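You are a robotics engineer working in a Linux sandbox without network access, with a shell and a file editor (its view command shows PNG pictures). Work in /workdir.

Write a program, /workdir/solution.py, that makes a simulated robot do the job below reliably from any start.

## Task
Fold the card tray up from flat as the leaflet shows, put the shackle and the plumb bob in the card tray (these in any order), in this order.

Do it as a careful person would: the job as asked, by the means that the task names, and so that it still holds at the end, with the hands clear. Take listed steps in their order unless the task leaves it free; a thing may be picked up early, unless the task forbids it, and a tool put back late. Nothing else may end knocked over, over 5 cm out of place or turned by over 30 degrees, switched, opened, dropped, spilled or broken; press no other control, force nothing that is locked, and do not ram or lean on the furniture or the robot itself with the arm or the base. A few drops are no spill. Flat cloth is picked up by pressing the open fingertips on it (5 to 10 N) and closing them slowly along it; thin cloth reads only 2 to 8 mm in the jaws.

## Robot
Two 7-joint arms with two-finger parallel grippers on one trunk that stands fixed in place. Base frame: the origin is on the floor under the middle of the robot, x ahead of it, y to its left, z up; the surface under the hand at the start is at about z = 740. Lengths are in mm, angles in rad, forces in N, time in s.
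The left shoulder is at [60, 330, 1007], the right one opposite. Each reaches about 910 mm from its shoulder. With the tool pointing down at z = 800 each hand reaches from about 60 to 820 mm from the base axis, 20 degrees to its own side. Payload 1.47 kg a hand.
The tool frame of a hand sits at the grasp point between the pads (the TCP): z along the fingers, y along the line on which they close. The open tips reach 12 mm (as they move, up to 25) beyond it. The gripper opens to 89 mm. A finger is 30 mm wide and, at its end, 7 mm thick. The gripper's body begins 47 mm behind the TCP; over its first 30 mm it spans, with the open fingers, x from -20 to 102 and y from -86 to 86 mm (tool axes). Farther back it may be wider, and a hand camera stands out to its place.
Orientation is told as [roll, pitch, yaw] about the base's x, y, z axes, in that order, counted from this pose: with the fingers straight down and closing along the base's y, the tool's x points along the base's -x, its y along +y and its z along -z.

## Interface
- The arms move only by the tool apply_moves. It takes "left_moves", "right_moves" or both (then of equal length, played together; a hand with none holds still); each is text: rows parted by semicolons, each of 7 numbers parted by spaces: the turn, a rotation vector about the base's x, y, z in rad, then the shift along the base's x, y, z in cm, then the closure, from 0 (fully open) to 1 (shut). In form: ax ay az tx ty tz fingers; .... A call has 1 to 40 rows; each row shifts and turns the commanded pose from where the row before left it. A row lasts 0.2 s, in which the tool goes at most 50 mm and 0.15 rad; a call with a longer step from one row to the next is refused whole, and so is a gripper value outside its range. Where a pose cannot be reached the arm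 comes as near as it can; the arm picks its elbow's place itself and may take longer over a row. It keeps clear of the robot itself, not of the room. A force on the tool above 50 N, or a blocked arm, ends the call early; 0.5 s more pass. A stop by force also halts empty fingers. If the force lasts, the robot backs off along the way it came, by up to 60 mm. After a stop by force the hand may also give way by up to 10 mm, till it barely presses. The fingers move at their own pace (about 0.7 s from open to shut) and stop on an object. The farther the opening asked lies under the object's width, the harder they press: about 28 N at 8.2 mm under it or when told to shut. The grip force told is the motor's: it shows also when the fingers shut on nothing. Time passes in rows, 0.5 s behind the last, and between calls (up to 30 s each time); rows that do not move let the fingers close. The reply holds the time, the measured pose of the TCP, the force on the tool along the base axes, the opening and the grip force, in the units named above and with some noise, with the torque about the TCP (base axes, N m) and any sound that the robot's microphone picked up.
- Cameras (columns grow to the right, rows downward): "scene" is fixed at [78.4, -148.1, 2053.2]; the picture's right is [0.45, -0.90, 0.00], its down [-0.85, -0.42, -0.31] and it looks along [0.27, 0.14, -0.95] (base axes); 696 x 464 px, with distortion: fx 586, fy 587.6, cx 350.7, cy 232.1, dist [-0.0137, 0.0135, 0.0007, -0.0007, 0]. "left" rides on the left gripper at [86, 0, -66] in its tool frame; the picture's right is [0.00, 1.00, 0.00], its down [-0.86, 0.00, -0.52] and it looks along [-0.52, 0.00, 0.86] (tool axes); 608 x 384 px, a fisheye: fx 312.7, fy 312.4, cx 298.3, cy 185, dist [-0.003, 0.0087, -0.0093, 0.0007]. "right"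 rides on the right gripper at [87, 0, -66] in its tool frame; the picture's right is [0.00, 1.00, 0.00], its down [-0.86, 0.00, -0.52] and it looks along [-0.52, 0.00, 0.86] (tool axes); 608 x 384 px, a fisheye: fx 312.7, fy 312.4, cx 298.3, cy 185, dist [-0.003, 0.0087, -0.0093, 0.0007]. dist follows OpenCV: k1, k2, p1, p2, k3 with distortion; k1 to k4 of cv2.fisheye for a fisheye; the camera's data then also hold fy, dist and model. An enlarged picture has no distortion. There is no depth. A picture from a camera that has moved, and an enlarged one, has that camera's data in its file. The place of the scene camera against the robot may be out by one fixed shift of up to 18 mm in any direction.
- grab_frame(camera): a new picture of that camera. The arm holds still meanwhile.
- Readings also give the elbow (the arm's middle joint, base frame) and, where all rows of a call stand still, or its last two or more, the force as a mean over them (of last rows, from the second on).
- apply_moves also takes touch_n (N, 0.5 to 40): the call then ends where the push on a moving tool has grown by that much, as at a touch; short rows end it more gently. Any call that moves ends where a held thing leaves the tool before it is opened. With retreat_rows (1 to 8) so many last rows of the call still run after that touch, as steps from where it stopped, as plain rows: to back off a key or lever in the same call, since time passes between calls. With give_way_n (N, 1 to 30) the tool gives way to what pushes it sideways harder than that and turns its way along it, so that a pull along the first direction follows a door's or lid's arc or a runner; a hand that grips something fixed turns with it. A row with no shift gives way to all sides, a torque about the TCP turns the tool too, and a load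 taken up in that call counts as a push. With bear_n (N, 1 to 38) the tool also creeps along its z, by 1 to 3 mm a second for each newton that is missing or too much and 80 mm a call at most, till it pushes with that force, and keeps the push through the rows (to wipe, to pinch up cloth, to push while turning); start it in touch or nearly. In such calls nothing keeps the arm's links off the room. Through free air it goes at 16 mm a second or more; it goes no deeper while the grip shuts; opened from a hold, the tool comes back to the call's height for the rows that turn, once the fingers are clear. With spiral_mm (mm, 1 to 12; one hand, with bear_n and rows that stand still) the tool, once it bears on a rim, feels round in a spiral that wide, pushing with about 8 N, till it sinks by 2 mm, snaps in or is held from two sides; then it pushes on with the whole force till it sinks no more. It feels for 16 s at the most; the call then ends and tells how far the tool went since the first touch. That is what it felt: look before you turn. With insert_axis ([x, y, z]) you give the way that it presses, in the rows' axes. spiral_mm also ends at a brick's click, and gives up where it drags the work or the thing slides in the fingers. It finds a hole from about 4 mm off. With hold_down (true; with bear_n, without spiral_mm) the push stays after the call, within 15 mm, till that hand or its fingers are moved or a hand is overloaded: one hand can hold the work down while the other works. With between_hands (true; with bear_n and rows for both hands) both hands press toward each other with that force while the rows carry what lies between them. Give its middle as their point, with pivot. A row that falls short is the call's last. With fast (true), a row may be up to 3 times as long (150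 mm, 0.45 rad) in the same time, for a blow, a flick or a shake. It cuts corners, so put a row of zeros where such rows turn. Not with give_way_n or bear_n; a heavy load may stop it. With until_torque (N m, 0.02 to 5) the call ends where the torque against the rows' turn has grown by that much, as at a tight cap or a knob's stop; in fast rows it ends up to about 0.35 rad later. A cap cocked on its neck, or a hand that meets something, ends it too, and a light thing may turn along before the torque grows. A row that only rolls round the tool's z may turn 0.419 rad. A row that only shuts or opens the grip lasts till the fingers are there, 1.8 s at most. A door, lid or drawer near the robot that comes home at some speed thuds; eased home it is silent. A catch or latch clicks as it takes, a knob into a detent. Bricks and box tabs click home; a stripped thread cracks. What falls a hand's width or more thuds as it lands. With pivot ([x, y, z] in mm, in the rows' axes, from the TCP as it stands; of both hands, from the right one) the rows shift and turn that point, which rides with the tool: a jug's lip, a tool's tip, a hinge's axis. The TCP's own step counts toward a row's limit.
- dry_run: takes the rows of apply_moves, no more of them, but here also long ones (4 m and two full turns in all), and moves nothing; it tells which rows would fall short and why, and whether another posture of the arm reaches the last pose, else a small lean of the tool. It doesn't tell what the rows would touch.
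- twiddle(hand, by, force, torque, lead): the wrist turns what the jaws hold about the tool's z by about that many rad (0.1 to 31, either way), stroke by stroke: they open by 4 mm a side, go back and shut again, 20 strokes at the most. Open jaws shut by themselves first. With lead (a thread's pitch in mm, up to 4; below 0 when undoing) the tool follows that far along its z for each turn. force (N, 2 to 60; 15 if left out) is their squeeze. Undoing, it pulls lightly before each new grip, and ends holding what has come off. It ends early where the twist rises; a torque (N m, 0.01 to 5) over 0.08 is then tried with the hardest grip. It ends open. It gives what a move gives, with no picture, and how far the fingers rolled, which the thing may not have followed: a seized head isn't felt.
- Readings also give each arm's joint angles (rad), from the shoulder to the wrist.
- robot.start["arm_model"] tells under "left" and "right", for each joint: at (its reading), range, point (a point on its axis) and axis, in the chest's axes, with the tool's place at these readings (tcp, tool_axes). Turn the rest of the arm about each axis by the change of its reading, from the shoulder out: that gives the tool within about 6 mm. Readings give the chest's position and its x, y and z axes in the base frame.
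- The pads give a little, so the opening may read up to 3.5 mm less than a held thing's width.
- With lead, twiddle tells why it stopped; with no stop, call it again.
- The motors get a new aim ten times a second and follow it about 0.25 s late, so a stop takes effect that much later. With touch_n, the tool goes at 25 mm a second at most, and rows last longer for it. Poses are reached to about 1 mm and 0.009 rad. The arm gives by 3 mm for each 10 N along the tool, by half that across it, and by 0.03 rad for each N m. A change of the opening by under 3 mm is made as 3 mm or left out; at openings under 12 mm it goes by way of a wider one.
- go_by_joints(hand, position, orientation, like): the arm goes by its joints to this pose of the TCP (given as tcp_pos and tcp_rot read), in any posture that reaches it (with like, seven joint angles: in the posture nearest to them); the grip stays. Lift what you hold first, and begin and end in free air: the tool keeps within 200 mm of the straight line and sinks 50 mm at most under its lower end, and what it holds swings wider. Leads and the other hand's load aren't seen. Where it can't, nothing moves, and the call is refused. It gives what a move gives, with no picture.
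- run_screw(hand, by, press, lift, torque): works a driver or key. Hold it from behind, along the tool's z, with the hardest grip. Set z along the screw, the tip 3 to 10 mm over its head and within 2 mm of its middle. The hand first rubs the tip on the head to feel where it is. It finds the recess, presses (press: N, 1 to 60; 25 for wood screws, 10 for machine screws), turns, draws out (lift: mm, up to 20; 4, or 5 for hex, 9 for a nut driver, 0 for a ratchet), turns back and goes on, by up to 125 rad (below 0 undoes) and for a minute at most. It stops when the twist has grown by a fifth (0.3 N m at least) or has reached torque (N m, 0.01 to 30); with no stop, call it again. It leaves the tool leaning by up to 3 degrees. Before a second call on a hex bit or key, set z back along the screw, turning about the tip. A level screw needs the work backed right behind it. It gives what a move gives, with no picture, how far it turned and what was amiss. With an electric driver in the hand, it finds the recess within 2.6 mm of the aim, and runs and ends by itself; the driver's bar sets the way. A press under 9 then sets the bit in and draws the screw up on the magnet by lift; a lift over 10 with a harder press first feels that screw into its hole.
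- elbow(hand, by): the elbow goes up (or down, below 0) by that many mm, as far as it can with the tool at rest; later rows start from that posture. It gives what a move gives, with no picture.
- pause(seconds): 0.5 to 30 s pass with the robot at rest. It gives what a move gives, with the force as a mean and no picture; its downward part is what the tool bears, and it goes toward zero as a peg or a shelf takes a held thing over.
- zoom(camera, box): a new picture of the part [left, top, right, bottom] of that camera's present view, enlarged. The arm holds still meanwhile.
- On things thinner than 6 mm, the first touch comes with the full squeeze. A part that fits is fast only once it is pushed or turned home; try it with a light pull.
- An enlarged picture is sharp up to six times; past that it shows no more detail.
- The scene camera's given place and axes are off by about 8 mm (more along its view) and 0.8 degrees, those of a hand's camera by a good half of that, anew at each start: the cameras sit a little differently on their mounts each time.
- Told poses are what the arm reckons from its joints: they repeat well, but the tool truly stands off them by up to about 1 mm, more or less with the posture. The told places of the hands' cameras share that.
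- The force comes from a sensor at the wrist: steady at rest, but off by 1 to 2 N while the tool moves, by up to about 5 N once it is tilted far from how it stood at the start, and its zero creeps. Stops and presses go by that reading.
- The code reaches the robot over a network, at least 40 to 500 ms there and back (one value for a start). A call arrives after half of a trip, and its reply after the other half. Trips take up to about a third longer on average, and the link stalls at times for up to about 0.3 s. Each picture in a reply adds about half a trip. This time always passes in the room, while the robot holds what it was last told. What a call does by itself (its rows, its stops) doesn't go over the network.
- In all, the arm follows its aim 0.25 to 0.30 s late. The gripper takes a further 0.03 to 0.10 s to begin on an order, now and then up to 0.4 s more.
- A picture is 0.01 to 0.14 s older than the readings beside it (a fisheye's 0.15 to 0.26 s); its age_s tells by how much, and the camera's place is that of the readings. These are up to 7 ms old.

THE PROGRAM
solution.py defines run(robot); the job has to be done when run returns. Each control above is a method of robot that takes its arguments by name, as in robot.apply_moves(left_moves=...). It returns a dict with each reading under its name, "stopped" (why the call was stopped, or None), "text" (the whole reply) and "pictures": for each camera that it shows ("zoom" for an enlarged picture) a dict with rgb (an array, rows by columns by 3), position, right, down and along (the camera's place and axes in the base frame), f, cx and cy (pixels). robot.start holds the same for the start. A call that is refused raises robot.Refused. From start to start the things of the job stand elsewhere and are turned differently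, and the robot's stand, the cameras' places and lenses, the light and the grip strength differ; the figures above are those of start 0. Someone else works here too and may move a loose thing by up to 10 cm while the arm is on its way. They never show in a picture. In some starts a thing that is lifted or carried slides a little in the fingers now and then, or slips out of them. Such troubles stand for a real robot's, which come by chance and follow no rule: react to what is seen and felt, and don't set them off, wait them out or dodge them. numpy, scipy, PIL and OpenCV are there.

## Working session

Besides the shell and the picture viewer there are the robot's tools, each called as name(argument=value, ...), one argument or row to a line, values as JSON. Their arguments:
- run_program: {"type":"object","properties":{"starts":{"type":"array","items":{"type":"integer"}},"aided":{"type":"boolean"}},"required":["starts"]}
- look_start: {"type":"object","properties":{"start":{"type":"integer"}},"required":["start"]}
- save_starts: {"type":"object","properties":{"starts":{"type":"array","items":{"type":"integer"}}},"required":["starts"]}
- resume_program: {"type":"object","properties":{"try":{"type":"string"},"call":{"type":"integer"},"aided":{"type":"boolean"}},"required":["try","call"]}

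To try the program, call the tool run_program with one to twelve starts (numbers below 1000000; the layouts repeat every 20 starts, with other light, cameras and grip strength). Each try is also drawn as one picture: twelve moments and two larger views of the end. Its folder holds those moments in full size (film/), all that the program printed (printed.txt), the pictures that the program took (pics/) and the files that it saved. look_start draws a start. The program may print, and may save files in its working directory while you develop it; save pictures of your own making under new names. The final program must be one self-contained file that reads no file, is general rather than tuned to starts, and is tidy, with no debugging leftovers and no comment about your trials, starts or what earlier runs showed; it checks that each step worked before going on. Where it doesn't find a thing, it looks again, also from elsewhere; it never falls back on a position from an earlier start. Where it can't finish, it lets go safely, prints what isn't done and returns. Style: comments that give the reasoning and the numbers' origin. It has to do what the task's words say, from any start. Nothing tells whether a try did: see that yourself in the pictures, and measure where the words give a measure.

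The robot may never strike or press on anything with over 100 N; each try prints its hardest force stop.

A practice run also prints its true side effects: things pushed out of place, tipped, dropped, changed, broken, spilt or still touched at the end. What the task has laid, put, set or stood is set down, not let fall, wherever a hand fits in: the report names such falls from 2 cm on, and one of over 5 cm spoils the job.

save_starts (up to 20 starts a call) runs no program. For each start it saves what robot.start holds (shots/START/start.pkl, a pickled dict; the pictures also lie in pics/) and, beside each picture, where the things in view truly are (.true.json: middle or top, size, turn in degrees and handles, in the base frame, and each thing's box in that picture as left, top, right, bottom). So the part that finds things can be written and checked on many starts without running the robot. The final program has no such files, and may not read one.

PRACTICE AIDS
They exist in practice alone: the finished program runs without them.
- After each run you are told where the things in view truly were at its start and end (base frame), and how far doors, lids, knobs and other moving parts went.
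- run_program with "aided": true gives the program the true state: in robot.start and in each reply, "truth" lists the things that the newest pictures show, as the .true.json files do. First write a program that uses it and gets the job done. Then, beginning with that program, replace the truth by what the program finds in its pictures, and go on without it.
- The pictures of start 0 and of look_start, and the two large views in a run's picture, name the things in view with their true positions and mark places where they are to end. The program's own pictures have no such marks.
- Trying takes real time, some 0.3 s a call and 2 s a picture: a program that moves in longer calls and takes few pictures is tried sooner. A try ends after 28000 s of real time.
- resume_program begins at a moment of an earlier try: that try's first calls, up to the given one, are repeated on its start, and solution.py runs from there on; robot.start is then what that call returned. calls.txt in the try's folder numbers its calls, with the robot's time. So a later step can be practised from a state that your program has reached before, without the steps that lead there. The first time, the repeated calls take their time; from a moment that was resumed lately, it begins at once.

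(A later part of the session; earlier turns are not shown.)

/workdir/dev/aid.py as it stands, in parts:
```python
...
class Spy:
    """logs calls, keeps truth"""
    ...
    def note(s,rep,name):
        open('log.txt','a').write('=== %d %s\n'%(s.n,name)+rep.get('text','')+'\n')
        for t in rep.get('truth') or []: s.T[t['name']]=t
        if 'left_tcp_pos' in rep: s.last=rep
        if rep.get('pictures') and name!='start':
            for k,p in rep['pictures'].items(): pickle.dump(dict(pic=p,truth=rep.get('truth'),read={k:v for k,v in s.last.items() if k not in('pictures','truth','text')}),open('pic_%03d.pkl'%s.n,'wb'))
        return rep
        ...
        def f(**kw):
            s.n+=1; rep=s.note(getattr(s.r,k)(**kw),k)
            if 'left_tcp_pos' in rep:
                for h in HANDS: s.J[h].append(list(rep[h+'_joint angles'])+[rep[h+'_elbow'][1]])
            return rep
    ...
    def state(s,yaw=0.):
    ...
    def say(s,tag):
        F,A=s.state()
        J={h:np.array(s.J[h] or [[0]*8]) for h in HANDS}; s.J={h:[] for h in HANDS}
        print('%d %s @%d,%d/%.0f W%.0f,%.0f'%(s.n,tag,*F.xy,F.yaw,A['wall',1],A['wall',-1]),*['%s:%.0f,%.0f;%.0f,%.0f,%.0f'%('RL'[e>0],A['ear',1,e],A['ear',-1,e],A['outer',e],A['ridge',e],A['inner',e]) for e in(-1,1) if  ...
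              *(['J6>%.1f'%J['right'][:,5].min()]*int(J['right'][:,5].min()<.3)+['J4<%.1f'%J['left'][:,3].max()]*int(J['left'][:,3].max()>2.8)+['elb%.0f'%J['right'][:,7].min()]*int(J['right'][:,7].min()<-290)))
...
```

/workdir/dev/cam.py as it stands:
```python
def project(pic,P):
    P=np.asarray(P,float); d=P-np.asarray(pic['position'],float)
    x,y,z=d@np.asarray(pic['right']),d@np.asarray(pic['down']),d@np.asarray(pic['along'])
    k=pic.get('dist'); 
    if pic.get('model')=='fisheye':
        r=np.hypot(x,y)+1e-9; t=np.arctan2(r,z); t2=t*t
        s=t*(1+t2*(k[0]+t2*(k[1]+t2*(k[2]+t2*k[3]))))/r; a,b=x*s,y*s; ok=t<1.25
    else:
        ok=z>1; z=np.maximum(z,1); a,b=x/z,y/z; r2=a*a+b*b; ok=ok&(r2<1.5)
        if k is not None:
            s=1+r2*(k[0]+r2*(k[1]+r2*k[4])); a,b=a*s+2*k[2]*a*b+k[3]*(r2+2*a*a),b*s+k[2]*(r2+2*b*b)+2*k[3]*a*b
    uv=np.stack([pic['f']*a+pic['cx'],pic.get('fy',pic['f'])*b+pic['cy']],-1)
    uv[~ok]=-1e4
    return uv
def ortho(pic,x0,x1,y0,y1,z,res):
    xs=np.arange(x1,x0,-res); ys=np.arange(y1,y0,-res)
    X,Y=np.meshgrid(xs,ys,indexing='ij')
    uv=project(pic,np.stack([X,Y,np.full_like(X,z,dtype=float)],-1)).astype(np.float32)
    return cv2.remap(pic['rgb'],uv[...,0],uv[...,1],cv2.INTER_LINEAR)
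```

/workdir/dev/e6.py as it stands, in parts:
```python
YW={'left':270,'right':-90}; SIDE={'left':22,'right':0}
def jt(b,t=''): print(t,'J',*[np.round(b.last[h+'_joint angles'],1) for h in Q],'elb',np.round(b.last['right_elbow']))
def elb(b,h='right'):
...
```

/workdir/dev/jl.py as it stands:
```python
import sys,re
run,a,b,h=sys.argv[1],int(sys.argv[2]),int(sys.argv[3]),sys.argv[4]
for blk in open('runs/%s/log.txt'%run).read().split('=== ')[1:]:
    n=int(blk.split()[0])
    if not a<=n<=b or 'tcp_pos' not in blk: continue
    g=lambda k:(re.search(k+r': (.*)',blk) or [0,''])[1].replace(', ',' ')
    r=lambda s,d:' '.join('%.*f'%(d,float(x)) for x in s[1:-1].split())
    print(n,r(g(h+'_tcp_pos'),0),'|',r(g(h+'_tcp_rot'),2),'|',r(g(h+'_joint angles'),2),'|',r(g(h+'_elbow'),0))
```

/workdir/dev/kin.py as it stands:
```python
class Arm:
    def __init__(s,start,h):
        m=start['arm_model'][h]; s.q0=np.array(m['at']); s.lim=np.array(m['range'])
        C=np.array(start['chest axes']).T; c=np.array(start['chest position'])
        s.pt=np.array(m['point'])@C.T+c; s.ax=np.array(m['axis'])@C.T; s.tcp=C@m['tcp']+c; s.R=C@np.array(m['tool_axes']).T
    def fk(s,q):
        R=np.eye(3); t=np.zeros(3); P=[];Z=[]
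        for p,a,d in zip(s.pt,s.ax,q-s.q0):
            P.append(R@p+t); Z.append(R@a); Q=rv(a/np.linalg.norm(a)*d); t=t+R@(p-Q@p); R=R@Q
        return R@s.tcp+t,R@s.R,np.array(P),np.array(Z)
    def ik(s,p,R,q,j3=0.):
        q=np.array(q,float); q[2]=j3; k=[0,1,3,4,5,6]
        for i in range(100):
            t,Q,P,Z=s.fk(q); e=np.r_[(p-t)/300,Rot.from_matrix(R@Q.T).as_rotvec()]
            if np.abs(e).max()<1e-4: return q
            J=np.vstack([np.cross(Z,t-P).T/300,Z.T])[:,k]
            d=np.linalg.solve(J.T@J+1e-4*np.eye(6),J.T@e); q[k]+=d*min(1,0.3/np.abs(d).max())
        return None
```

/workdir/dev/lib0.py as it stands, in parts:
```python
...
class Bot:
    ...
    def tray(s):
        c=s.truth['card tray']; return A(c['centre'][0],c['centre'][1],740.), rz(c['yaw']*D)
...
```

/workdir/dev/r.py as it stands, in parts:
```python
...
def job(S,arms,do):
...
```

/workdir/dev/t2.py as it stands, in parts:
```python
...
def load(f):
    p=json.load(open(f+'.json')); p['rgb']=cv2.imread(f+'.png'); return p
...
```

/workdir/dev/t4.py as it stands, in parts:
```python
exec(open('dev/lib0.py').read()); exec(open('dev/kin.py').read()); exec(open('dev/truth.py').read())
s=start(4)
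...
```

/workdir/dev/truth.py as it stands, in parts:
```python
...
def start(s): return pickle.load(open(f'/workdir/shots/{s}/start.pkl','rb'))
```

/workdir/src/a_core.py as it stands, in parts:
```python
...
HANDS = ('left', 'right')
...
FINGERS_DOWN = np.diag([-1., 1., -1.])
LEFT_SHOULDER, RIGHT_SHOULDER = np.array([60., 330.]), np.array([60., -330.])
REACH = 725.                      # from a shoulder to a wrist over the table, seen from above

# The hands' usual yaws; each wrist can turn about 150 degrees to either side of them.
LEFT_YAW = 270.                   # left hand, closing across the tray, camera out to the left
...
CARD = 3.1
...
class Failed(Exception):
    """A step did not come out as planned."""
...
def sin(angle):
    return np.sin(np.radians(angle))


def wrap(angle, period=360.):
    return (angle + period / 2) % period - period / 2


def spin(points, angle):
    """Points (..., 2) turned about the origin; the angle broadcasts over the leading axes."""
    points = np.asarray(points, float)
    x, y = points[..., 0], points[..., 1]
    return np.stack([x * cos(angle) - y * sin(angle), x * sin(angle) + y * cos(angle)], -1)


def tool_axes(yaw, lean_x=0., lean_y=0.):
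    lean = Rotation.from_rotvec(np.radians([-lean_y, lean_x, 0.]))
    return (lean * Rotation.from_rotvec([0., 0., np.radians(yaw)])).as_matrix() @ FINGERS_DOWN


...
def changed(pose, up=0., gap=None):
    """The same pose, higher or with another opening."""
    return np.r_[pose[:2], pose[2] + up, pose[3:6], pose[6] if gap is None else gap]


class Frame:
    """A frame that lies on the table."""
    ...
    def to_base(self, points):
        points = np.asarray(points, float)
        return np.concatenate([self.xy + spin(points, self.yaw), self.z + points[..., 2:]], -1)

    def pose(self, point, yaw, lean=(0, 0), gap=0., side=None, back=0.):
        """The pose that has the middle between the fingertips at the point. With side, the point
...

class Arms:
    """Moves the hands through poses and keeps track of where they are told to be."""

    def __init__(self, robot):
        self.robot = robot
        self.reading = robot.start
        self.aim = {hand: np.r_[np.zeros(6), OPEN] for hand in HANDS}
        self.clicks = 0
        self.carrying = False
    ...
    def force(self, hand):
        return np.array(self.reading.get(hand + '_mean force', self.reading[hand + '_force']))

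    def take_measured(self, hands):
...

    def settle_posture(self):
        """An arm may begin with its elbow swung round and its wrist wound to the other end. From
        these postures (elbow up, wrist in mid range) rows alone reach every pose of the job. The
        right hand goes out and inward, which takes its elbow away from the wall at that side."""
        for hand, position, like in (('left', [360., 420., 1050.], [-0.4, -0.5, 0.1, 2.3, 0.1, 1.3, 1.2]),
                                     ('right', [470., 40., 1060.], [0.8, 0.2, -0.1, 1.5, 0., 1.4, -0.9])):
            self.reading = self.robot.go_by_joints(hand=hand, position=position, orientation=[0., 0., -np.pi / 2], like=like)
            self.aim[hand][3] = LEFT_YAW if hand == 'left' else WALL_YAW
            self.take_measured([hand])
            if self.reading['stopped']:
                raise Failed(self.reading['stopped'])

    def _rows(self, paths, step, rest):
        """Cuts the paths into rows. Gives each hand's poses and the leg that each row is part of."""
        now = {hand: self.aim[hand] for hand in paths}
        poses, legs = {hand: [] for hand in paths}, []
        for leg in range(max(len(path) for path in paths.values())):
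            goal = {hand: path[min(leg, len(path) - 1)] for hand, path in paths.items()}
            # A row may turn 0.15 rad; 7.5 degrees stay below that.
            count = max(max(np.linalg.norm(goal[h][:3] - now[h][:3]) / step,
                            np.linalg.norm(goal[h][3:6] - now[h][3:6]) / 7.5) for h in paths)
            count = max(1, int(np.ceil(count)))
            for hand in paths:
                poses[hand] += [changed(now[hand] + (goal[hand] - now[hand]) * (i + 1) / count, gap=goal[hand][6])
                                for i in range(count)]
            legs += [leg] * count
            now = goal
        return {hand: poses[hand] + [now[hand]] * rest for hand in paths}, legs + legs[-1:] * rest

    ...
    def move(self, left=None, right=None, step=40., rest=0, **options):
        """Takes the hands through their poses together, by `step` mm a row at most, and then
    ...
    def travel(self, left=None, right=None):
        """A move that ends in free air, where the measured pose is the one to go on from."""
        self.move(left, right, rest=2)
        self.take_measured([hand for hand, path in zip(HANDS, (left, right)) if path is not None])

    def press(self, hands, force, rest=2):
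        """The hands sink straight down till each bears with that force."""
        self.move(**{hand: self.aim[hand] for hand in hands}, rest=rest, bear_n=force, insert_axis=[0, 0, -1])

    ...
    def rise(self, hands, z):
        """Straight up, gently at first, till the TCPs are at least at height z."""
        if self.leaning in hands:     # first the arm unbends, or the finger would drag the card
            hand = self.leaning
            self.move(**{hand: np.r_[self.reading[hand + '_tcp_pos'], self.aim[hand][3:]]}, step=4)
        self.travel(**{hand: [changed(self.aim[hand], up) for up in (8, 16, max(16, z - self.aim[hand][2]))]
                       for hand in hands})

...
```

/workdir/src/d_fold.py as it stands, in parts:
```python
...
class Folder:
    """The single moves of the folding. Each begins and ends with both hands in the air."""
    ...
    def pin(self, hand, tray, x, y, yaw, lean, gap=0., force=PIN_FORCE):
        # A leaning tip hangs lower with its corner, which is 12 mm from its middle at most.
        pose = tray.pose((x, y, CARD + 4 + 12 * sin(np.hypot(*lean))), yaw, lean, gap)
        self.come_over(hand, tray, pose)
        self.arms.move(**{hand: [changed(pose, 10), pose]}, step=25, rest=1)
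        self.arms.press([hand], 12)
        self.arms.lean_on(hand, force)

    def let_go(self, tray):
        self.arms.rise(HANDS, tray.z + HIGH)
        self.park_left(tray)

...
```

```bash
cd /workdir; cat > dev/t7.py <<'E'
import pickle,numpy as np
from scipy.spatial.transform import Rotation as Rot
exec(open('src/a_core.py').read()); rv=lambda v:Rot.from_rotvec(v).as_matrix()
exec(open('dev/kin.py').read())
np.set_printoptions(precision=2,suppress=True,linewidth=200)
print([int(pickle.load(open('shots/%d/start.pkl'%i,'rb'))['right_elbow'][1]) for i in range(20)])
s=pickle.load(open('shots/0/start.pkl','rb')); A=Arm(s,'right')
def follow(q,p0,p1):
    n=30
    for i in range(n):
        p=p0+(p1-p0)*(i+1)/n; R=tool_axes(*p[3:6])
        for k in range(3):
            t,Q,P,Z=A.fk(q); e=np.r_[(p[:3]-t)/300,Rot.from_matrix(R@Q.T).as_rotvec()]
            J=np.vstack([np.cross(Z,t-P).T/300,Z.T]); q=q+J.T@np.linalg.solve(J@J.T+1e-6*np.eye(6),e)
    return q,A.fk(q)[2][3]
print(follow(np.array([0.97,0.36,-0.05,1.67,0.02,1.11,0.92]),np.r_[404,127,934,-180,0,0.],np.r_[407,-35,970,-270,0,0.]),'true 0.92 -0.05 -0.21 2.09 -0.01 1.10 2.28')
print(follow(np.array([0.92,-0.05,-0.21,2.09,-0.01,1.10,2.28]),np.r_[407,-35,970,-270,0,0.],np.r_[425,-152,965,-86,0,0.]),'true 1.12 -0.24 -0.62 2.25 -0.17 1.11 -1.04')
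print(follow(np.array([0.68,-0.11,0.27,2.67,0.72,0.30,0.50]),np.r_[305,4,842,-192,-4,-22.],np.r_[168,22,887,-192,-4,-22.]),'true 0.83 -0.49 0.53 2.84 0.64 0.41 1.01')
for place in[(300,118,-12),(300,160,-12),(300,200,0),(340,118,0),(360,150,0),(440,150,4)]:
    T=Frame(*place,740); out=[]
    for up in(0,60,110):
        p=changed(T.pose((-116,-114,12),-180,(0,-22)),up)
        q,e=follow(np.array([0.65,-0.06,0.26,2.20,0.02,1.00,0.89]),np.r_[332,18,935,-180,0,0.],p[:6]); out+=[e[1].round(),q[[3,5]]]
    print(place,*out)
E
python3 dev/t7.py
```

```text
[-355, -344, -168, -202, -355, -343, -172, -455, -364, -360, -360, -295, -363, -359, -359, -346, -299, -459, -366, -366]
(array([ 0.95, -0.05, -0.24,  2.09, -0.01,  1.1 ,  2.29]), array([  91.59, -307.29, 1302.16])) true 0.92 -0.05 -0.21 2.09 -0.01 1.10 2.28
(array([ 1.02, -0.24, -0.53,  2.26, -0.14,  1.09, -1.07]), array([  69.27, -365.97, 1302.35])) true 1.12 -0.24 -0.62 2.25 -0.17 1.11 -1.04
(array([ 0.8 , -0.49,  0.55,  2.83,  0.69,  0.43,  0.97]), array([ -28.86, -382.14, 1286.27])) true 0.83 -0.49 0.53 2.84 0.64 0.41 1.01
(300, 118, -12) -245.0 [ 2.6  -0.11] -344.0 [2.89 0.13] -391.0 [2.86 0.38]
(300, 160, -12) -245.0 [ 2.78 -0.15] -308.0 [2.77 0.11] -350.0 [2.73 0.33]
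(300, 200, 0) -239.0 [ 2.64 -0.05] -292.0 [2.67 0.19] -331.0 [2.65 0.38]
(340, 118, 0) -273.0 [2.73 0.12] -343.0 [2.84 0.28] -382.0 [2.81 0.48]
(360, 150, 0) -256.0 [2.64 0.1 ] -310.0 [2.71 0.28] -347.0 [2.69 0.45]
(440, 150, 4) -257.0 [2.5  0.23] -286.0 [2.52 0.41] -311.0 [2.5  0.55]
```

```bash
cd /workdir; cat > dev/x.py <<'E'
def run(robot):
    S=Spy(robot); arms=Arms(S); do=Folder(arms)
    arms.aim['left'][3]=270; arms.aim['right'][3]=-180; arms.take_measured(HANDS)
    S.grab_frame(camera='right'); tray,A=S.state(); S.say('s')
    # friction of the right hand's tips on the card, which the left hand pins
    do.pin('left',tray,0,100,LEFT_YAW,(0,12),44,35)
    for gap,lean in((0,(0,0)),(0,(0,-10)),(0,(-10,0)),(20,(0,0)),(44,(0,0)),(44,(0,-10))):
        p=tray.pose((0,-40,CARD+4+12*sin(np.hypot(*lean))),-90,lean,gap)
        arms.travel(right=changed(p,30)); arms.move(right=p,step=10,rest=1); arms.press(['right'],8,5); out=[arms.force('right')]
        for d in((0,-15),(0,15),(15,0),(-15,0)):
            arms.move(right=arms.aim['right']+np.r_[spin(d,tray.yaw),0,0,0,0,0],step=5,bear_n=8,insert_axis=[0,0,-1]); f=arms.force('right'); out.append(np.hypot(*f[:2])/f[2])
        print(gap,lean,out[0],np.round(out[1:],2).tolist()); arms.rise(['right'],780)
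    do.let_go(tray)
E
./mk src/a_core.py src/c_plan.py src/d_fold.py dev/aid.py dev/x.py
```

```text
(no output)
```

resume_program(
  try="041_start5",
  call=51,
  aided=true,
)

```text
start 5: the program ran to its end; ended at 258 s after 60 calls; force stops 0; side effects: none; picture: runs/042_start5/film.png
truly, at the start (base frame, mm): card tray middle [394.0, 151.0, 741.0], turned 176.0 degrees; shackle middle [430.0, -142.0, 759.0], turned -87.0 degrees; card tray inside top [393.0, 147.0, 743.0], turned 176.0 degrees; plumb bob middle [321.0, -148.0, 761.0], turned -7.0 degrees; card tray left front ear middle [508.0, 222.0, 741.0], turned to -0.0 degrees (shut 90.0, open 0.0); goods board middle [376.0, -145.0, 744.0], turned -87.0 degrees; card tray front wall middle [399.0, 232.0, 741.0], turned to -0.0 degrees (shut 90.0, open 0.0); card tray left outer wall middle [506.0, 143.0, 741.0], turned to 0.0 degrees (shut 90.0, open 0.0); card tray left wall top middle [533.0, 141.0, 741.0], turned to -0.0 degrees (shut 90.0, open 0.0); card tray left inner wall middle [560.0, 139.0, 741.0], turned to -0.0 degrees (shut 90.0, open 0.0); card tray left back ear middle [497.0, 64.0, 741.0], turned to 0.0 degrees (shut 90.0, open 0.0); card tray back wall middle [388.0, 71.0, 741.0], turned to -0.0 degrees (shut 90.0, open 0.0); card tray right front ear middle [290.0, 238.0, 741.0], turned to -0.0 degrees (shut 90.0, open 0.0); card tray right outer wall middle [281.0, 159.0, 741.0], turned to -0.0 degrees (shut 90.0, open 0.0); leaflet middle [745.0, 163.0, 873.0], turned -87.0 degrees; card tray right wall top middle [254.0, 161.0, 741.0], turned to -0.0 degrees (shut 90.0, open 0.0)
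truly, at the end (base frame, mm): card tray middle [412.0, 161.0, 742.0], turned 107.0 degrees; shackle middle [430.0, -142.0, 759.0], turned -87.0 degrees; card tray inside top [408.0, 159.0, 743.0], turned 107.0 degrees; plumb bob middle [321.0, -148.0, 761.0], turned -7.0 degrees; card tray left outer wall middle [445.0, 53.0, 742.0], turned to -0.0 degrees (shut 90.0, open 0.0); card tray back wall middle [335.0, 137.0, 742.0], turned to 0.0 degrees (shut 90.0, open 0.0); card tray front wall middle [489.0, 184.0, 742.0], turned to 0.0 degrees (shut 90.0, open 0.0); card tray left wall top middle [453.0, 27.0, 742.0], turned to 0.2 degrees (shut 90.0, open 0.0); card tray left back ear middle [369.0, 33.0, 742.0], turned to 0.0 degrees (shut 90.0, open 0.0); card tray left front ear middle [520.0, 79.0, 742.0], turned to 0.0 degrees (shut 90.0, open 0.0); card tray left inner wall middle [461.0, 1.0, 742.0], turned to -0.0 degrees (shut 90.0, open 0.0); card tray right outer wall middle [379.0, 268.0, 742.0], turned to -0.0 degrees (shut 90.0, open 0.0); card tray right back ear middle [304.0, 242.0, 742.0], turned to 0.0 degrees (shut 90.0, open 0.0); card tray right front ear middle [455.0, 289.0, 742.0], turned to 0.0 degrees (shut 90.0, open 0.0); card tray right wall top middle [371.0, 294.0, 742.0], turned to 0.4 degrees (shut 90.0, open 0.0); card tray right inner wall middle [363.0, 320.0, 742.0], turned to -0.0 degrees (shut 90.0, open 0.0)
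truly, parts that move: card tray left front ear turns from 90 (shut) to 0 (open) degrees: -0 at the start, -0 to 0.1 on the way, 0 at the end; card tray front wall turns from 90 (shut) to 0 (open) degrees: -0 at the start, -0 to -0 on the way, 0 at the end; card tray left outer wall turns from 90 (shut) to 0 (open) degrees: 0 at the start, 0 to 0 on the way, -0 at the end; card tray left wall top turns from 90 (shut) to 0 (open) degrees: -0 at the start, -0 to 0.2 on the way, 0.2 at the end; card tray left inner wall turns from 90 (shut) to 0 (open) degrees: -0 at the start, -0 to -0 on the way, -0 at the end; card tray left back ear turns from 90 (shut) to 0 (open) degrees: 0 at the start, 0 to 0 on the way, 0 at the end; card tray back wall turns from 90 (shut) to 0 (open) degrees: -0 at the start, -0 to -0 on the way, 0 at the end; card tray right front ear turns from 90 (shut) to 0 (open) degrees: -0 at the start, -0 to 0.1 on the way, 0 at the end
1 s @411,160/17 W0,0 J6>0.0
0 (0, 0) [-2.2 -3.1  6.6] [0.56, 0.64, 0.67, 0.52]
0 (0, -10) [-1.9 -2.7  6.3] [0.5, 0.66, 0.62, 0.51]
0 (-10, 0) [-2.2 -2.9  5.3] [0.55, 0.67, 0.75, 0.54]
20 (0, 0) [-1.6 -2.5  5.4] [0.56, 0.65, 0.7, 0.63]
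44 (0, 0) [-1.8 -3.4  6.3] [0.58, 0.74, 0.75, 0.61]
44 (0, -10) [-1.7 -3.   6.4] [0.65, 0.69, 0.69, 0.59]
```

```bash
cd /workdir; python3 dev/jl.py 041_start5 53 57 left;  python3 dev/jl.py 041_start5 44 46 left; cat > dev/x.py <<'E'
def run(robot):
    S=Spy(robot); arms=Arms(S); do=Folder(arms)
    arms.aim['left'][3]=270; arms.aim['right'][3]=-180; arms.take_measured(HANDS)
    S.grab_frame(camera='right'); tray,A=S.state(); S.say('s')
    for gap,F in((0,8),(44,8),(0,4)):
        pl=tray.pose((0,115,CARD+6),LEFT_YAW-tray.yaw,gap=gap); pr=tray.pose((0,-115,CARD+6),-90-tray.yaw,gap=gap)
        arms.travel(changed(pl,40),changed(pr,40)); arms.move(pl,pr,step=10,rest=1); arms.press(HANDS,F,5)
        sg=1 if gap==0 else -1
        for i in range(6):
            arms.move(left=arms.aim['left']+np.r_[8*sg,0,0,0,0,0,0],step=8)
            S.grab_frame(camera='right'); t,A=S.state()
            print(gap,F,np.array(arms.reading['left_tcp_pos']),arms.force('left'),arms.force('right'),t.to_base((0,115,0))[:2],t.to_base((0,-115,0))[:2])
        arms.rise(HANDS,800); S.grab_frame(camera='right'); tray,A=S.state()
    do.let_go(tray)
E
./mk src/a_core.py src/c_plan.py src/d_fold.py dev/aid.py dev/x.py
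```

```text
53 360 458 970 | 0.00 0.00 -1.58 | -0.71 -0.52 0.27 2.50 0.15 1.15 1.03 | -8 253 1286
54 378 270 834 | 0.00 0.00 -1.57 | -0.50 -0.34 0.73 2.73 0.35 0.70 1.50 | 25 271 1297
55 378 270 774 | 0.00 0.00 -1.57 | -0.62 -0.07 0.83 2.77 0.13 0.42 1.67 | 94 306 1302
56 378 270 767 | -0.00 0.00 -1.57 | -0.64 -0.03 0.84 2.77 0.06 0.39 1.72 | 104 314 1301
57 397 274 767 | -0.00 0.00 -1.57 | -0.66 0.04 0.81 2.71 -0.07 0.41 1.78 | 121 329 1298
44 356 264 774 | -0.03 0.00 -1.57 | -0.51 -0.13 0.77 2.81 0.21 0.46 1.64 | 77 298 1302
45 356 264 767 | -0.03 0.01 -1.57 | -0.53 -0.09 0.78 2.81 0.16 0.43 1.67 | 87 303 1302
46 447 281 767 | -0.01 0.00 -1.57 | -0.56 0.20 0.65 2.53 -0.27 0.48 1.90 | 160 355 1286
```

resume_program(
  try="041_start5",
  call=51,
  aided=true,
)

```text
start 5: the program ran to its end; ended at 209 s after 54 calls; force stops 0; side effects: none; picture: runs/043_start5/film.png
truly, at the start (base frame, mm): card tray middle [394.0, 151.0, 741.0], turned 176.0 degrees; shackle middle [430.0, -142.0, 759.0], turned -87.0 degrees; card tray inside top [393.0, 147.0, 743.0], turned 176.0 degrees; plumb bob middle [321.0, -148.0, 761.0], turned -7.0 degrees; card tray left front ear middle [508.0, 222.0, 741.0], turned to -0.0 degrees (shut 90.0, open 0.0); goods board middle [376.0, -145.0, 744.0], turned -87.0 degrees; card tray front wall middle [399.0, 232.0, 741.0], turned to -0.0 degrees (shut 90.0, open 0.0); card tray left outer wall middle [506.0, 143.0, 741.0], turned to 0.0 degrees (shut 90.0, open 0.0); card tray left wall top middle [533.0, 141.0, 741.0], turned to -0.0 degrees (shut 90.0, open 0.0); card tray left inner wall middle [560.0, 139.0, 741.0], turned to -0.0 degrees (shut 90.0, open 0.0); card tray left back ear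 middle [497.0, 64.0, 741.0], turned to 0.0 degrees (shut 90.0, open 0.0); card tray back wall middle [388.0, 71.0, 741.0], turned to -0.0 degrees (shut 90.0, open 0.0); card tray right front ear middle [290.0, 238.0, 741.0], turned to -0.0 degrees (shut 90.0, open 0.0); card tray right outer wall middle [281.0, 159.0, 741.0], turned to -0.0 degrees (shut 90.0, open 0.0); leaflet middle [745.0, 163.0, 873.0], turned -87.0 degrees; card tray right wall top middle [254.0, 161.0, 741.0], turned to -0.0 degrees (shut 90.0, open 0.0)
truly, at the end (base frame, mm): card tray middle [431.0, 163.0, 742.0], turned 100.0 degrees; shackle middle [430.0, -142.0, 759.0], turned -87.0 degrees; card tray inside top [427.0, 162.0, 743.0], turned 100.0 degrees; plumb bob middle [321.0, -148.0, 761.0], turned -7.0 degrees; card tray left outer wall middle [451.0, 52.0, 742.0], turned to 0.0 degrees (shut 90.0, open 0.0); card tray left wall top middle [456.0, 25.0, 742.0], turned to 0.2 degrees (shut 90.0, open 0.0); card tray left inner wall middle [460.0, -1.0, 742.0], turned to -0.0 degrees (shut 90.0, open 0.0); card tray left back ear middle [372.0, 41.0, 742.0], turned to 0.0 degrees (shut 90.0, open 0.0); card tray left front ear middle [528.0, 70.0, 742.0], turned to 0.0 degrees (shut 90.0, open 0.0); card tray back wall middle [351.0, 149.0, 742.0], turned to 0.0 degrees (shut 90.0, open 0.0); card tray front wall middle [510.0, 177.0, 742.0], turned to 0.0 degrees (shut 90.0, open 0.0); goods board middle [376.0, -145.0, 744.0], turned -87.0 degrees; card tray right inner wall middle [401.0, 327.0, 742.0], turned to 0.0 degrees (shut 90.0, open 0.0); card tray right outer wall middle [411.0, 274.0, 742.0], turned to -0.0 degrees (shut 90.0, open 0.0); card tray right back ear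 middle [333.0, 257.0, 742.0], turned to 0.0 degrees (shut 90.0, open 0.0); card tray right front ear middle [489.0, 285.0, 742.0], turned to 0.0 degrees (shut 90.0, open 0.0)
truly, parts that move: card tray left front ear turns from 90 (shut) to 0 (open) degrees: -0 at the start, -0 to 0.1 on the way, 0 at the end; card tray front wall turns from 90 (shut) to 0 (open) degrees: -0 at the start, -0 to -0 on the way, 0 at the end; card tray left outer wall turns from 90 (shut) to 0 (open) degrees: 0 at the start, 0 to 0 on the way, 0 at the end; card tray left wall top turns from 90 (shut) to 0 (open) degrees: -0 at the start, -0 to 0.2 on the way, 0.2 at the end; card tray left inner wall turns from 90 (shut) to 0 (open) degrees: -0 at the start, -0 to -0 on the way, -0 at the end; card tray left back ear turns from 90 (shut) to 0 (open) degrees: 0 at the start, 0 to 0 on the way, 0 at the end; card tray back wall turns from 90 (shut) to 0 (open) degrees: -0 at the start, -0 to -0 on the way, 0 at the end; card tray right front ear turns from 90 (shut) to 0 (open) degrees: -0 at the start, -0 to -0 on the way, 0 at the end
1 s @411,160/17 W0,0 J6>0.0
0 8 [385.1 270.6 767.3] [-2.4  0.4  5. ] [-1.7 -2.4  7.7] [378.3 270.9] [445.7  51.1]
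0 8 [392.8 271.  767.2] [-2.4  0.2  5.3] [-1.7 -2.7  7.8] [379.3 270.9] [446.7  51.1]
0 8 [400.8 270.8 767.2] [-3.4 -0.2  7. ] [-1.2 -2.3  7.5] [379.6 272. ] [446.4  52. ]
0 8 [408.2 271.3 767. ] [-4.6  0.4  8.3] [-0.7 -2.   7.4] [380.9 272.1] [447.1  51.9]
0 8 [417.4 271.2 767.4] [-2.1  1.   4.4] [-0.6 -2.1  7.6] [382.9 272.4] [447.1  51.6]
0 8 [424.8 270.7 767.2] [-2.3  0.9  5.1] [-0.4 -1.7  7.3] [383.2 272.5] [446.8  51.5]
44 8 [377.3 272.1 766.6] [2.1 0.1 3.2] [-1.4 -2.3  8.9] [383.2 272.5] [446.8  51.5]
44 8 [369.5 272.1 766.6] [2.2 0.2 3.7] [-1.5 -2.8  9. ] [383.2 272.5] [446.8  51.5]
44 8 [361.3 272.3 766.6] [2.  0.  3.3] [-1.3 -2.1  8.5] [382.9 272.4] [447.1  51.6]
44 8 [352.8 271.7 766.4] [ 2.5 -0.3  4.2] [-1.1 -2.2  8.2] [382.9 272.4] [447.1  51.6]
44 8 [345.3 271.8 766.6] [2.4 0.5 4.3] [-1.1 -2.1  8.5] [382.9 272.4] [447.1  51.6]
44 8 [336.7 271.7 766.5] [2.6 1.2 4.3] [-1.4 -2.3  8.4] [382.9 272.4] [447.1  51.6]
0 4 [389.9 272.6 766.9] [-5.5  0.5 11. ] [-1.1 -2.1  4.6] [385.5 272.6] [448.5  51.4]
0 4 [398.2 272.6 767.3] [-4.4  0.8  8.3] [-0.1 -2.1  4.6] [390.5 273.1] [449.5  50.9]
0 4 [405.9 272.3 767.2] [-4.6  1.2  9.8] [ 0.1 -2.7  4.8] [395.1 273.6] [450.9  50.4]
0 4 [413.8 272.9 767.1] [-5.1  1.4 10.2] [-0.2 -2.8  5.6] [399. 275.] [451.  51.]
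0 4 [421.5 272.4 767.1] [-4.5  1.   9.2] [ 0.3 -2.2  4.6] [403.3 275.5] [450.7  50.5]
0 4 [430.3 272.3 767.1] [-3.8  0.8  8.3] [ 0.5 -1.9  4.2] [410.6 276.2] [451.4  49.8]
```

```bash
cd /workdir; cat > dev/t8.py <<'E'
import pickle,glob,sys,numpy as np,cv2
exec(open('src/a_core.py').read()); exec(open('dev/cam.py').read())
fs=sorted(glob.glob('runs/041_start16/pic_*.pkl')); print([f[-7:-4] for f in fs])
ims=[]
for f in fs[10:12]:
    d=pickle.load(open(f,'rb')); T={t['name']:t for t in d['truth']}; c=T['card tray']
    F=Frame(*c['centre'][:2],wrap(c['yaw']-90,180),740)
    X,Y=np.meshgrid(np.arange(120,-120,-.3),np.arange(-60,-210,-.3),indexing='ij')
    uv=project(d['pic'],F.to_base(np.stack([X,Y,X*0+3.1],-1))).astype(np.float32)
    im=cv2.remap(d['pic']['rgb'],uv[...,0],uv[...,1],cv2.INTER_CUBIC)
    for x in range(-100,101,20): cv2.line(im,(0,int((120-x)/.3)),(8,int((120-x)/.3)),(255,0,0))
    for y in range(80,201,20): cv2.line(im,(int((y-60)/.3),0),(int((y-60)/.3),8),(255,0,0))
    ims.append(im)
cv2.imwrite('v/o.png',np.hstack(ims)[:,:,::-1])
import json
for i in range(20):
    T={}
    for f in glob.glob('shots/%d/**/*.true.json'%i,recursive=True)+glob.glob('pics/*start%d_*.true.json'%i):
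        j=json.load(open(f)); j=j if isinstance(j,list) else j.get('things',j)
        for t in j: T[t['name']]=t
    g=lambda n:(np.round(T[n]['centre'][:2]).tolist(),round(T[n]['yaw'])) if n in T else None
    print(i,g('card tray'),g('goods board'),g('leaflet'))
E
python3 dev/t8.py; ls shots/0 shots/0/*
```

```text
['005', '007', '009', '011', '013', '015', '017', '019', '028', '030', '039', '041', '067', '069', '085', '087', '105', '107', '123', '125', '145', '147', '175', '177', '218', '220', '231', '233', '254', '256', '285', '287', '321', '323', '325']
0 ([467.0, 109.0], 45) ([432.0, -198.0], -53) None
1 ([533.0, 151.0], 149) ([470.0, -193.0], 2) None
2 ([471.0, 99.0], 80) ([382.0, -271.0], -38) None
3 ([572.0, 41.0], -110) ([666.0, -280.0], 88) None
4 ([434.0, 123.0], 94) ([509.0, -175.0], 21) ([653.0, 266.0], -85)
5 ([394.0, 151.0], 176) ([376.0, -145.0], -87) ([745.0, 163.0], -87)
6 ([354.0, -24.0], -109) ([404.0, -305.0], 132) ([691.0, 62.0], -105)
7 ([437.0, 122.0], 173) ([469.0, -264.0], -51) None
8 ([447.0, 186.0], 109) ([457.0, -222.0], 132) None
9 ([429.0, 146.0], -65) ([453.0, -196.0], 172) None
10 ([529.0, 156.0], 93) ([409.0, -193.0], -125) None
11 ([329.0, 248.0], -115) ([409.0, -191.0], -43) ([637.0, 274.0], -103)
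12 ([402.0, 146.0], -49) ([418.0, -168.0], 21) ([663.0, 239.0], -78)
13 ([466.0, 168.0], -73) ([433.0, -211.0], -164) None
14 ([424.0, 98.0], -119) ([423.0, -185.0], -47) None
15 ([419.0, 111.0], 74) ([474.0, -196.0], -2) None
16 ([415.0, 184.0], 40) ([407.0, -135.0], -155) ([676.0, 98.0], -101)
17 ([453.0, 83.0], -133) ([455.0, -202.0], -125) None
18 ([467.0, 138.0], 88) ([576.0, -155.0], 103) None
19 ([474.0, 128.0], -117) ([434.0, -178.0], 69) None
shots/0/start.pkl

shots/0:
pics
start.pkl

shots/0/pics:
000_left.json
000_left.png
000_left.true.json
000_right.json
000_right.png
000_right.true.json
000_scene.json
000_scene.png
000_scene.true.json
```

View /workdir/v/o.png

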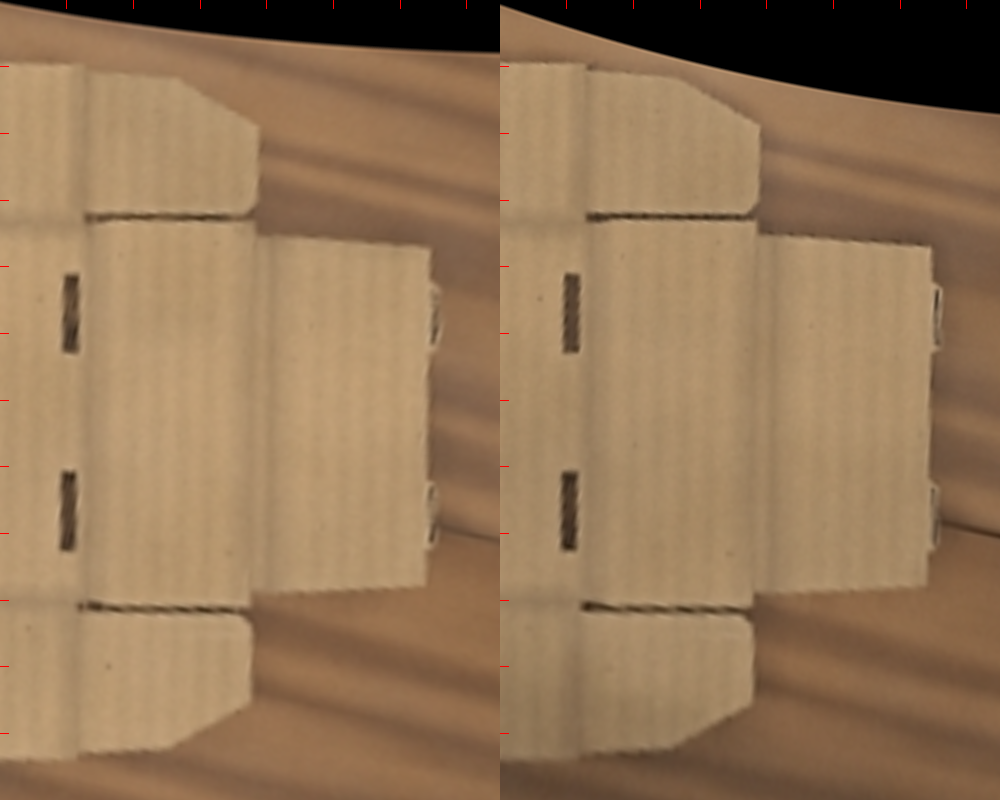

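```bash
cd /workdir; python3 - <<'E'
import pickle,numpy as np,cv2
exec(open('dev/cam.py').read())
ims=[]
for i in(2,3,6,11,16,7):
    s=pickle.load(open('shots/%d/start.pkl'%i,'rb')); p=s['pictures']['scene']; im=p['rgb'].copy()
    for y,c in((-400,(255,0,0)),(-500,(0,0,255))):
        uv=project(p,[(x,y,740) for x in range(100,900,40)])
        for u in uv: cv2.circle(im,tuple(np.int32(u).tolist()),2,c,-1)
    cv2.putText(im,str(i),(5,25),0,1,(255,0,0),2); ims.append(cv2.resize(im,(520,347),interpolation=cv2.INTER_AREA))
cv2.imwrite('v/o.png',np.vstack([np.hstack(ims[:3]),np.hstack(ims[3:])])[:,:,::-1])
E
```

```text
(no output)
```

View /workdir/v/o.png

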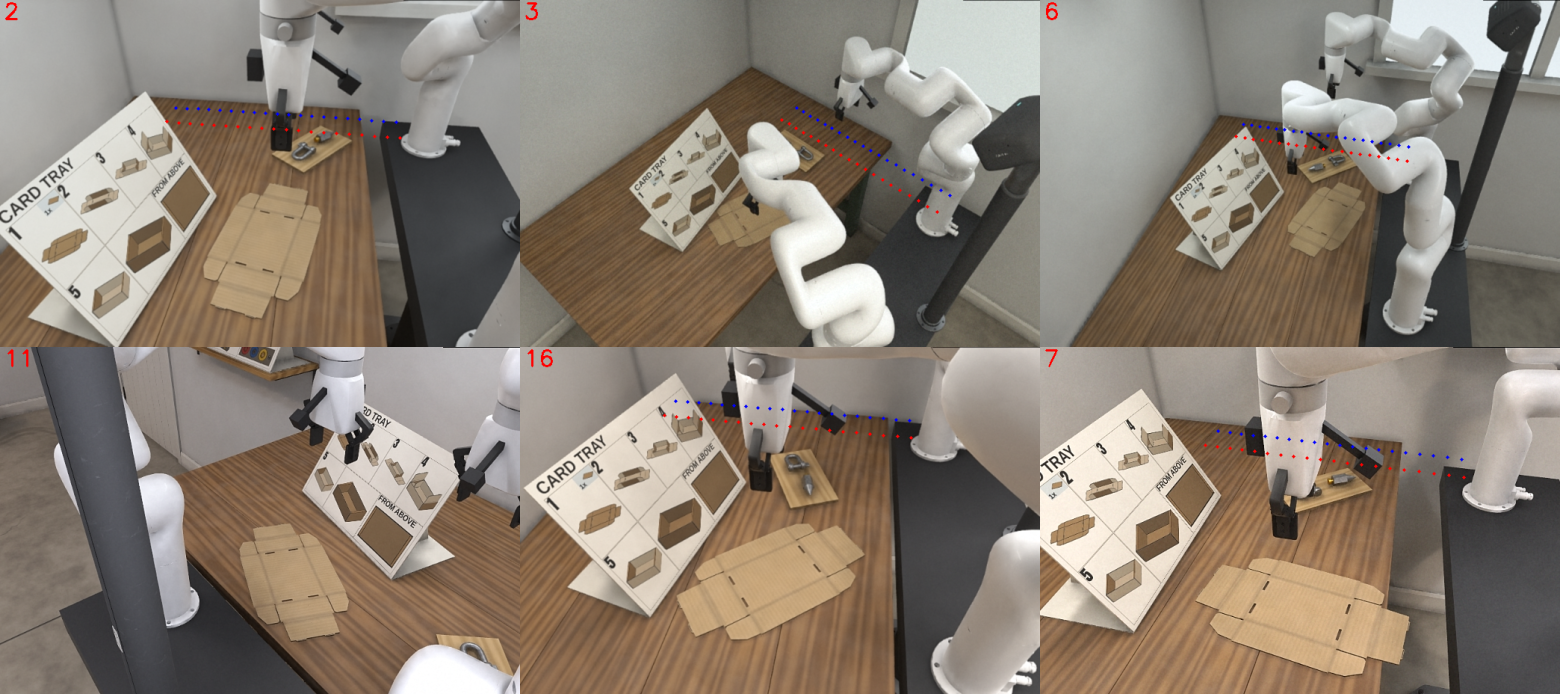

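```bash
cd /workdir; python3 - <<'E'
p='src/a_core.py'; s=open(p).read()
a=s.index("class Arms:")
s=s[:a]+'''class Linkage:
    """An arm's joints, as robot.start describes them."""

    def __init__(self, start, hand):
        model, chest = start['arm_model'][hand], np.array(start['chest axes'])
        self.readings = np.array(model['at'])
        self.points = np.array(model['point'] + [model['tcp']]) @ chest + start['chest position']
        self.directions = np.array(model['axis'] + model['tool_axes']) @ chest

    def place(self, joints):
        """The points on the seven axes and the TCP; the directions of these axes and the tool's."""
        points, directions = self.points.copy(), self.directions.copy()
        for i, change in enumerate(joints - self.readings):
            turn = Rotation.from_rotvec(directions[i] * change)
            points[i:] = points[i] + turn.apply(points[i:] - points[i])
            directions[i:] = turn.apply(directions[i:])
        return points, directions

    def posture(self, pose, joints):
        """Joint angles near the given ones that reach the pose with the elbow inside the shoulders."""
        for _ in range(60):
            points, directions = self.place(joints)
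            axes, elbow = directions[:7], points[3]
            turn = Rotation.from_matrix(tool_axes(*pose[3:6]) @ directions[7:]).as_rotvec()
            inward = np.clip(elbow[1], -ELBOW_Y, ELBOW_Y) - elbow[1]
            error = np.r_[(pose[:3] - points[7]) / 300, turn, inward / 300]
            rates = np.c_[np.cross(axes, points[7] - points[:7]) / 300, axes,
                          np.cross(axes, elbow - points[:7])[:, 1] * (np.arange(7) < 3) * (inward != 0) / 300]
            change = np.linalg.solve(rates @ rates.T + 1e-3 * np.eye(7), rates @ error)
            joints = joints + change * min(1, 0.2 / max(np.abs(change).max(), 1e-9))
        return joints


'''+s[a:]
s=s.replace("""REACH = 725.                      # from a shoulder to a wrist over the table, seen from above
""","""REACH = 725.                      # from a shoulder to a wrist over the table, seen from above
ELBOW_Y = 290.                    # a wall may stand right beside a shoulder, so the elbows stay inside
""")
a=s.index("    def settle_posture"); b=s.index("    def _rows")
s=s[:a]+'''    def swing(self, hand, pose):
        """Goes by the joints to a pose in free air. Rows let the elbow drift outward whenever the
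        hand turns far, and an arm may begin with its wrist wound to the other end; this sets the
        elbow up and inward and the wrist where its range fits the job."""
        shoulder, sign, zero = (LEFT_SHOULDER, -1, 360) if hand == 'left' else (RIGHT_SHOULDER, 1, 0)
        bearing = np.arctan2(*(pose[:2] - shoulder)[::-1])
        roll = bearing + np.radians(zero - pose[3] - 180) + np.pi * (hand == 'left') * 1.0 - np.pi * (hand == 'left')
        like = Linkage(self.robot.start, hand).posture(pose, np.array([sign * bearing, 0., 0., 2., 0., 1.2, roll]))
        orientation = Rotation.from_matrix(tool_axes(*pose[3:6]) @ FINGERS_DOWN).as_euler('xyz')
        self.reading = self.robot.go_by_joints(hand=hand, position=pose[:3].tolist(),
                                               orientation=orientation.tolist(), like=like.tolist())
        self.aim[hand] = changed(pose, gap=self.aim[hand][6])
        self.take_measured([hand])
        if self.reading['stopped']:
            raise Failed(self.reading['stopped'])

'''+s[b:]
open(p,'w').write(s)
E
cat > dev/t7.py <<'E'
import pickle,numpy as np
exec(open('src/a_core.py').read())
np.set_printoptions(precision=2,suppress=True,linewidth=200)
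s=pickle.load(open('shots/0/start.pkl','rb'))
L=Linkage(s,'left')
for q in([-0.71,-0.52,0.27,2.50,0.15,1.15,1.03],[-0.56,0.20,0.65,2.53,-0.27,0.48,1.90],[0.684,-0.103,-0.335,2.077,-0.037,1.162,-2.777]):
    P,D=L.place(np.array(q)); print(P[7],P[3],D[7])
R=Linkage(s,'right')
for pose in([470,67,1070,-90],[470,-27,1070,-270],[425,-152,845,-86],[375,-330,845,-220],[375,-330,845,-40],[330,-140,845,-130],[666,-280,845,-130],[400,-100,970,-270],[400,-200,950,-180]):
    pose=np.r_[pose,0,0,0.]; b=np.arctan2(*(pose[:2]-RIGHT_SHOULDER)[::-1])
    q=R.posture(pose,np.array([b,0,0,2,0,1.2,b-np.radians(pose[3]+180)])); P,D=R.place(q); print(pose[:4],q,P[3].round(),(P[7]-pose[:3]).round())
E
python3 dev/t7.py
```

```text
[359.59 456.62 969.63] [  -7.96  253.31 1286.48] [ 0.  1. -0.]
[445.66 282.3  765.7 ] [ 160.97  355.99 1285.89] [-0.01  1.    0.  ]
[480.23 183.74 991.72] [  85.8   331.48 1303.59] [-1.  0. -0.]
[ 470.   67. 1070.  -90.] [ 0.77  0.34  0.    1.31 -0.    1.49 -0.8 ] [ 166. -227. 1266.] [-0.  0.  0.]
[ 470.  -27. 1070. -270.] [ 0.46  0.11  0.18  1.62 -0.02  1.42  2.22] [ 130. -284. 1293.] [-0.  0. -0.]
[ 425. -152.  845.  -86.] [-0.91 -0.07  1.36  2.45  0.11  0.71 -1.27] [  94. -290. 1300.] [ 0.  0. -0.]
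[ 375. -330.  845. -220.] [-0.39 -0.35  0.41  2.75  0.21  0.72  0.54] [  18. -290. 1299.] [-0.  0.  0.]
[ 375. -330.  845.  -40.] [-0.39 -0.35  0.41  2.75  0.21  0.72 -2.6 ] [  18. -290. 1299.] [ 0. -0.  0.]
[ 330. -140.  845. -130.] [-0.08 -0.34  0.73  2.69  0.34  0.74 -0.52] [   1. -290. 1296.] [-0. -0.  0.]
[ 666. -280.  845. -130.] [ 0.24  0.6  -0.2   1.58  0.14  0.97 -0.87] [ 264. -290. 1221.] [-0. -0. -0.]
[ 400. -100.  970. -270.] [-0.19 -0.27  0.73  2.24  0.2   1.11  2.  ] [  28. -288. 1300.] [ 0. -0. -0.]
[ 400. -200.  950. -180.] [-0.2  -0.39  0.52  2.43  0.22  1.07  0.18] [  -3. -290. 1295.] [-0. -0.  0.]
```

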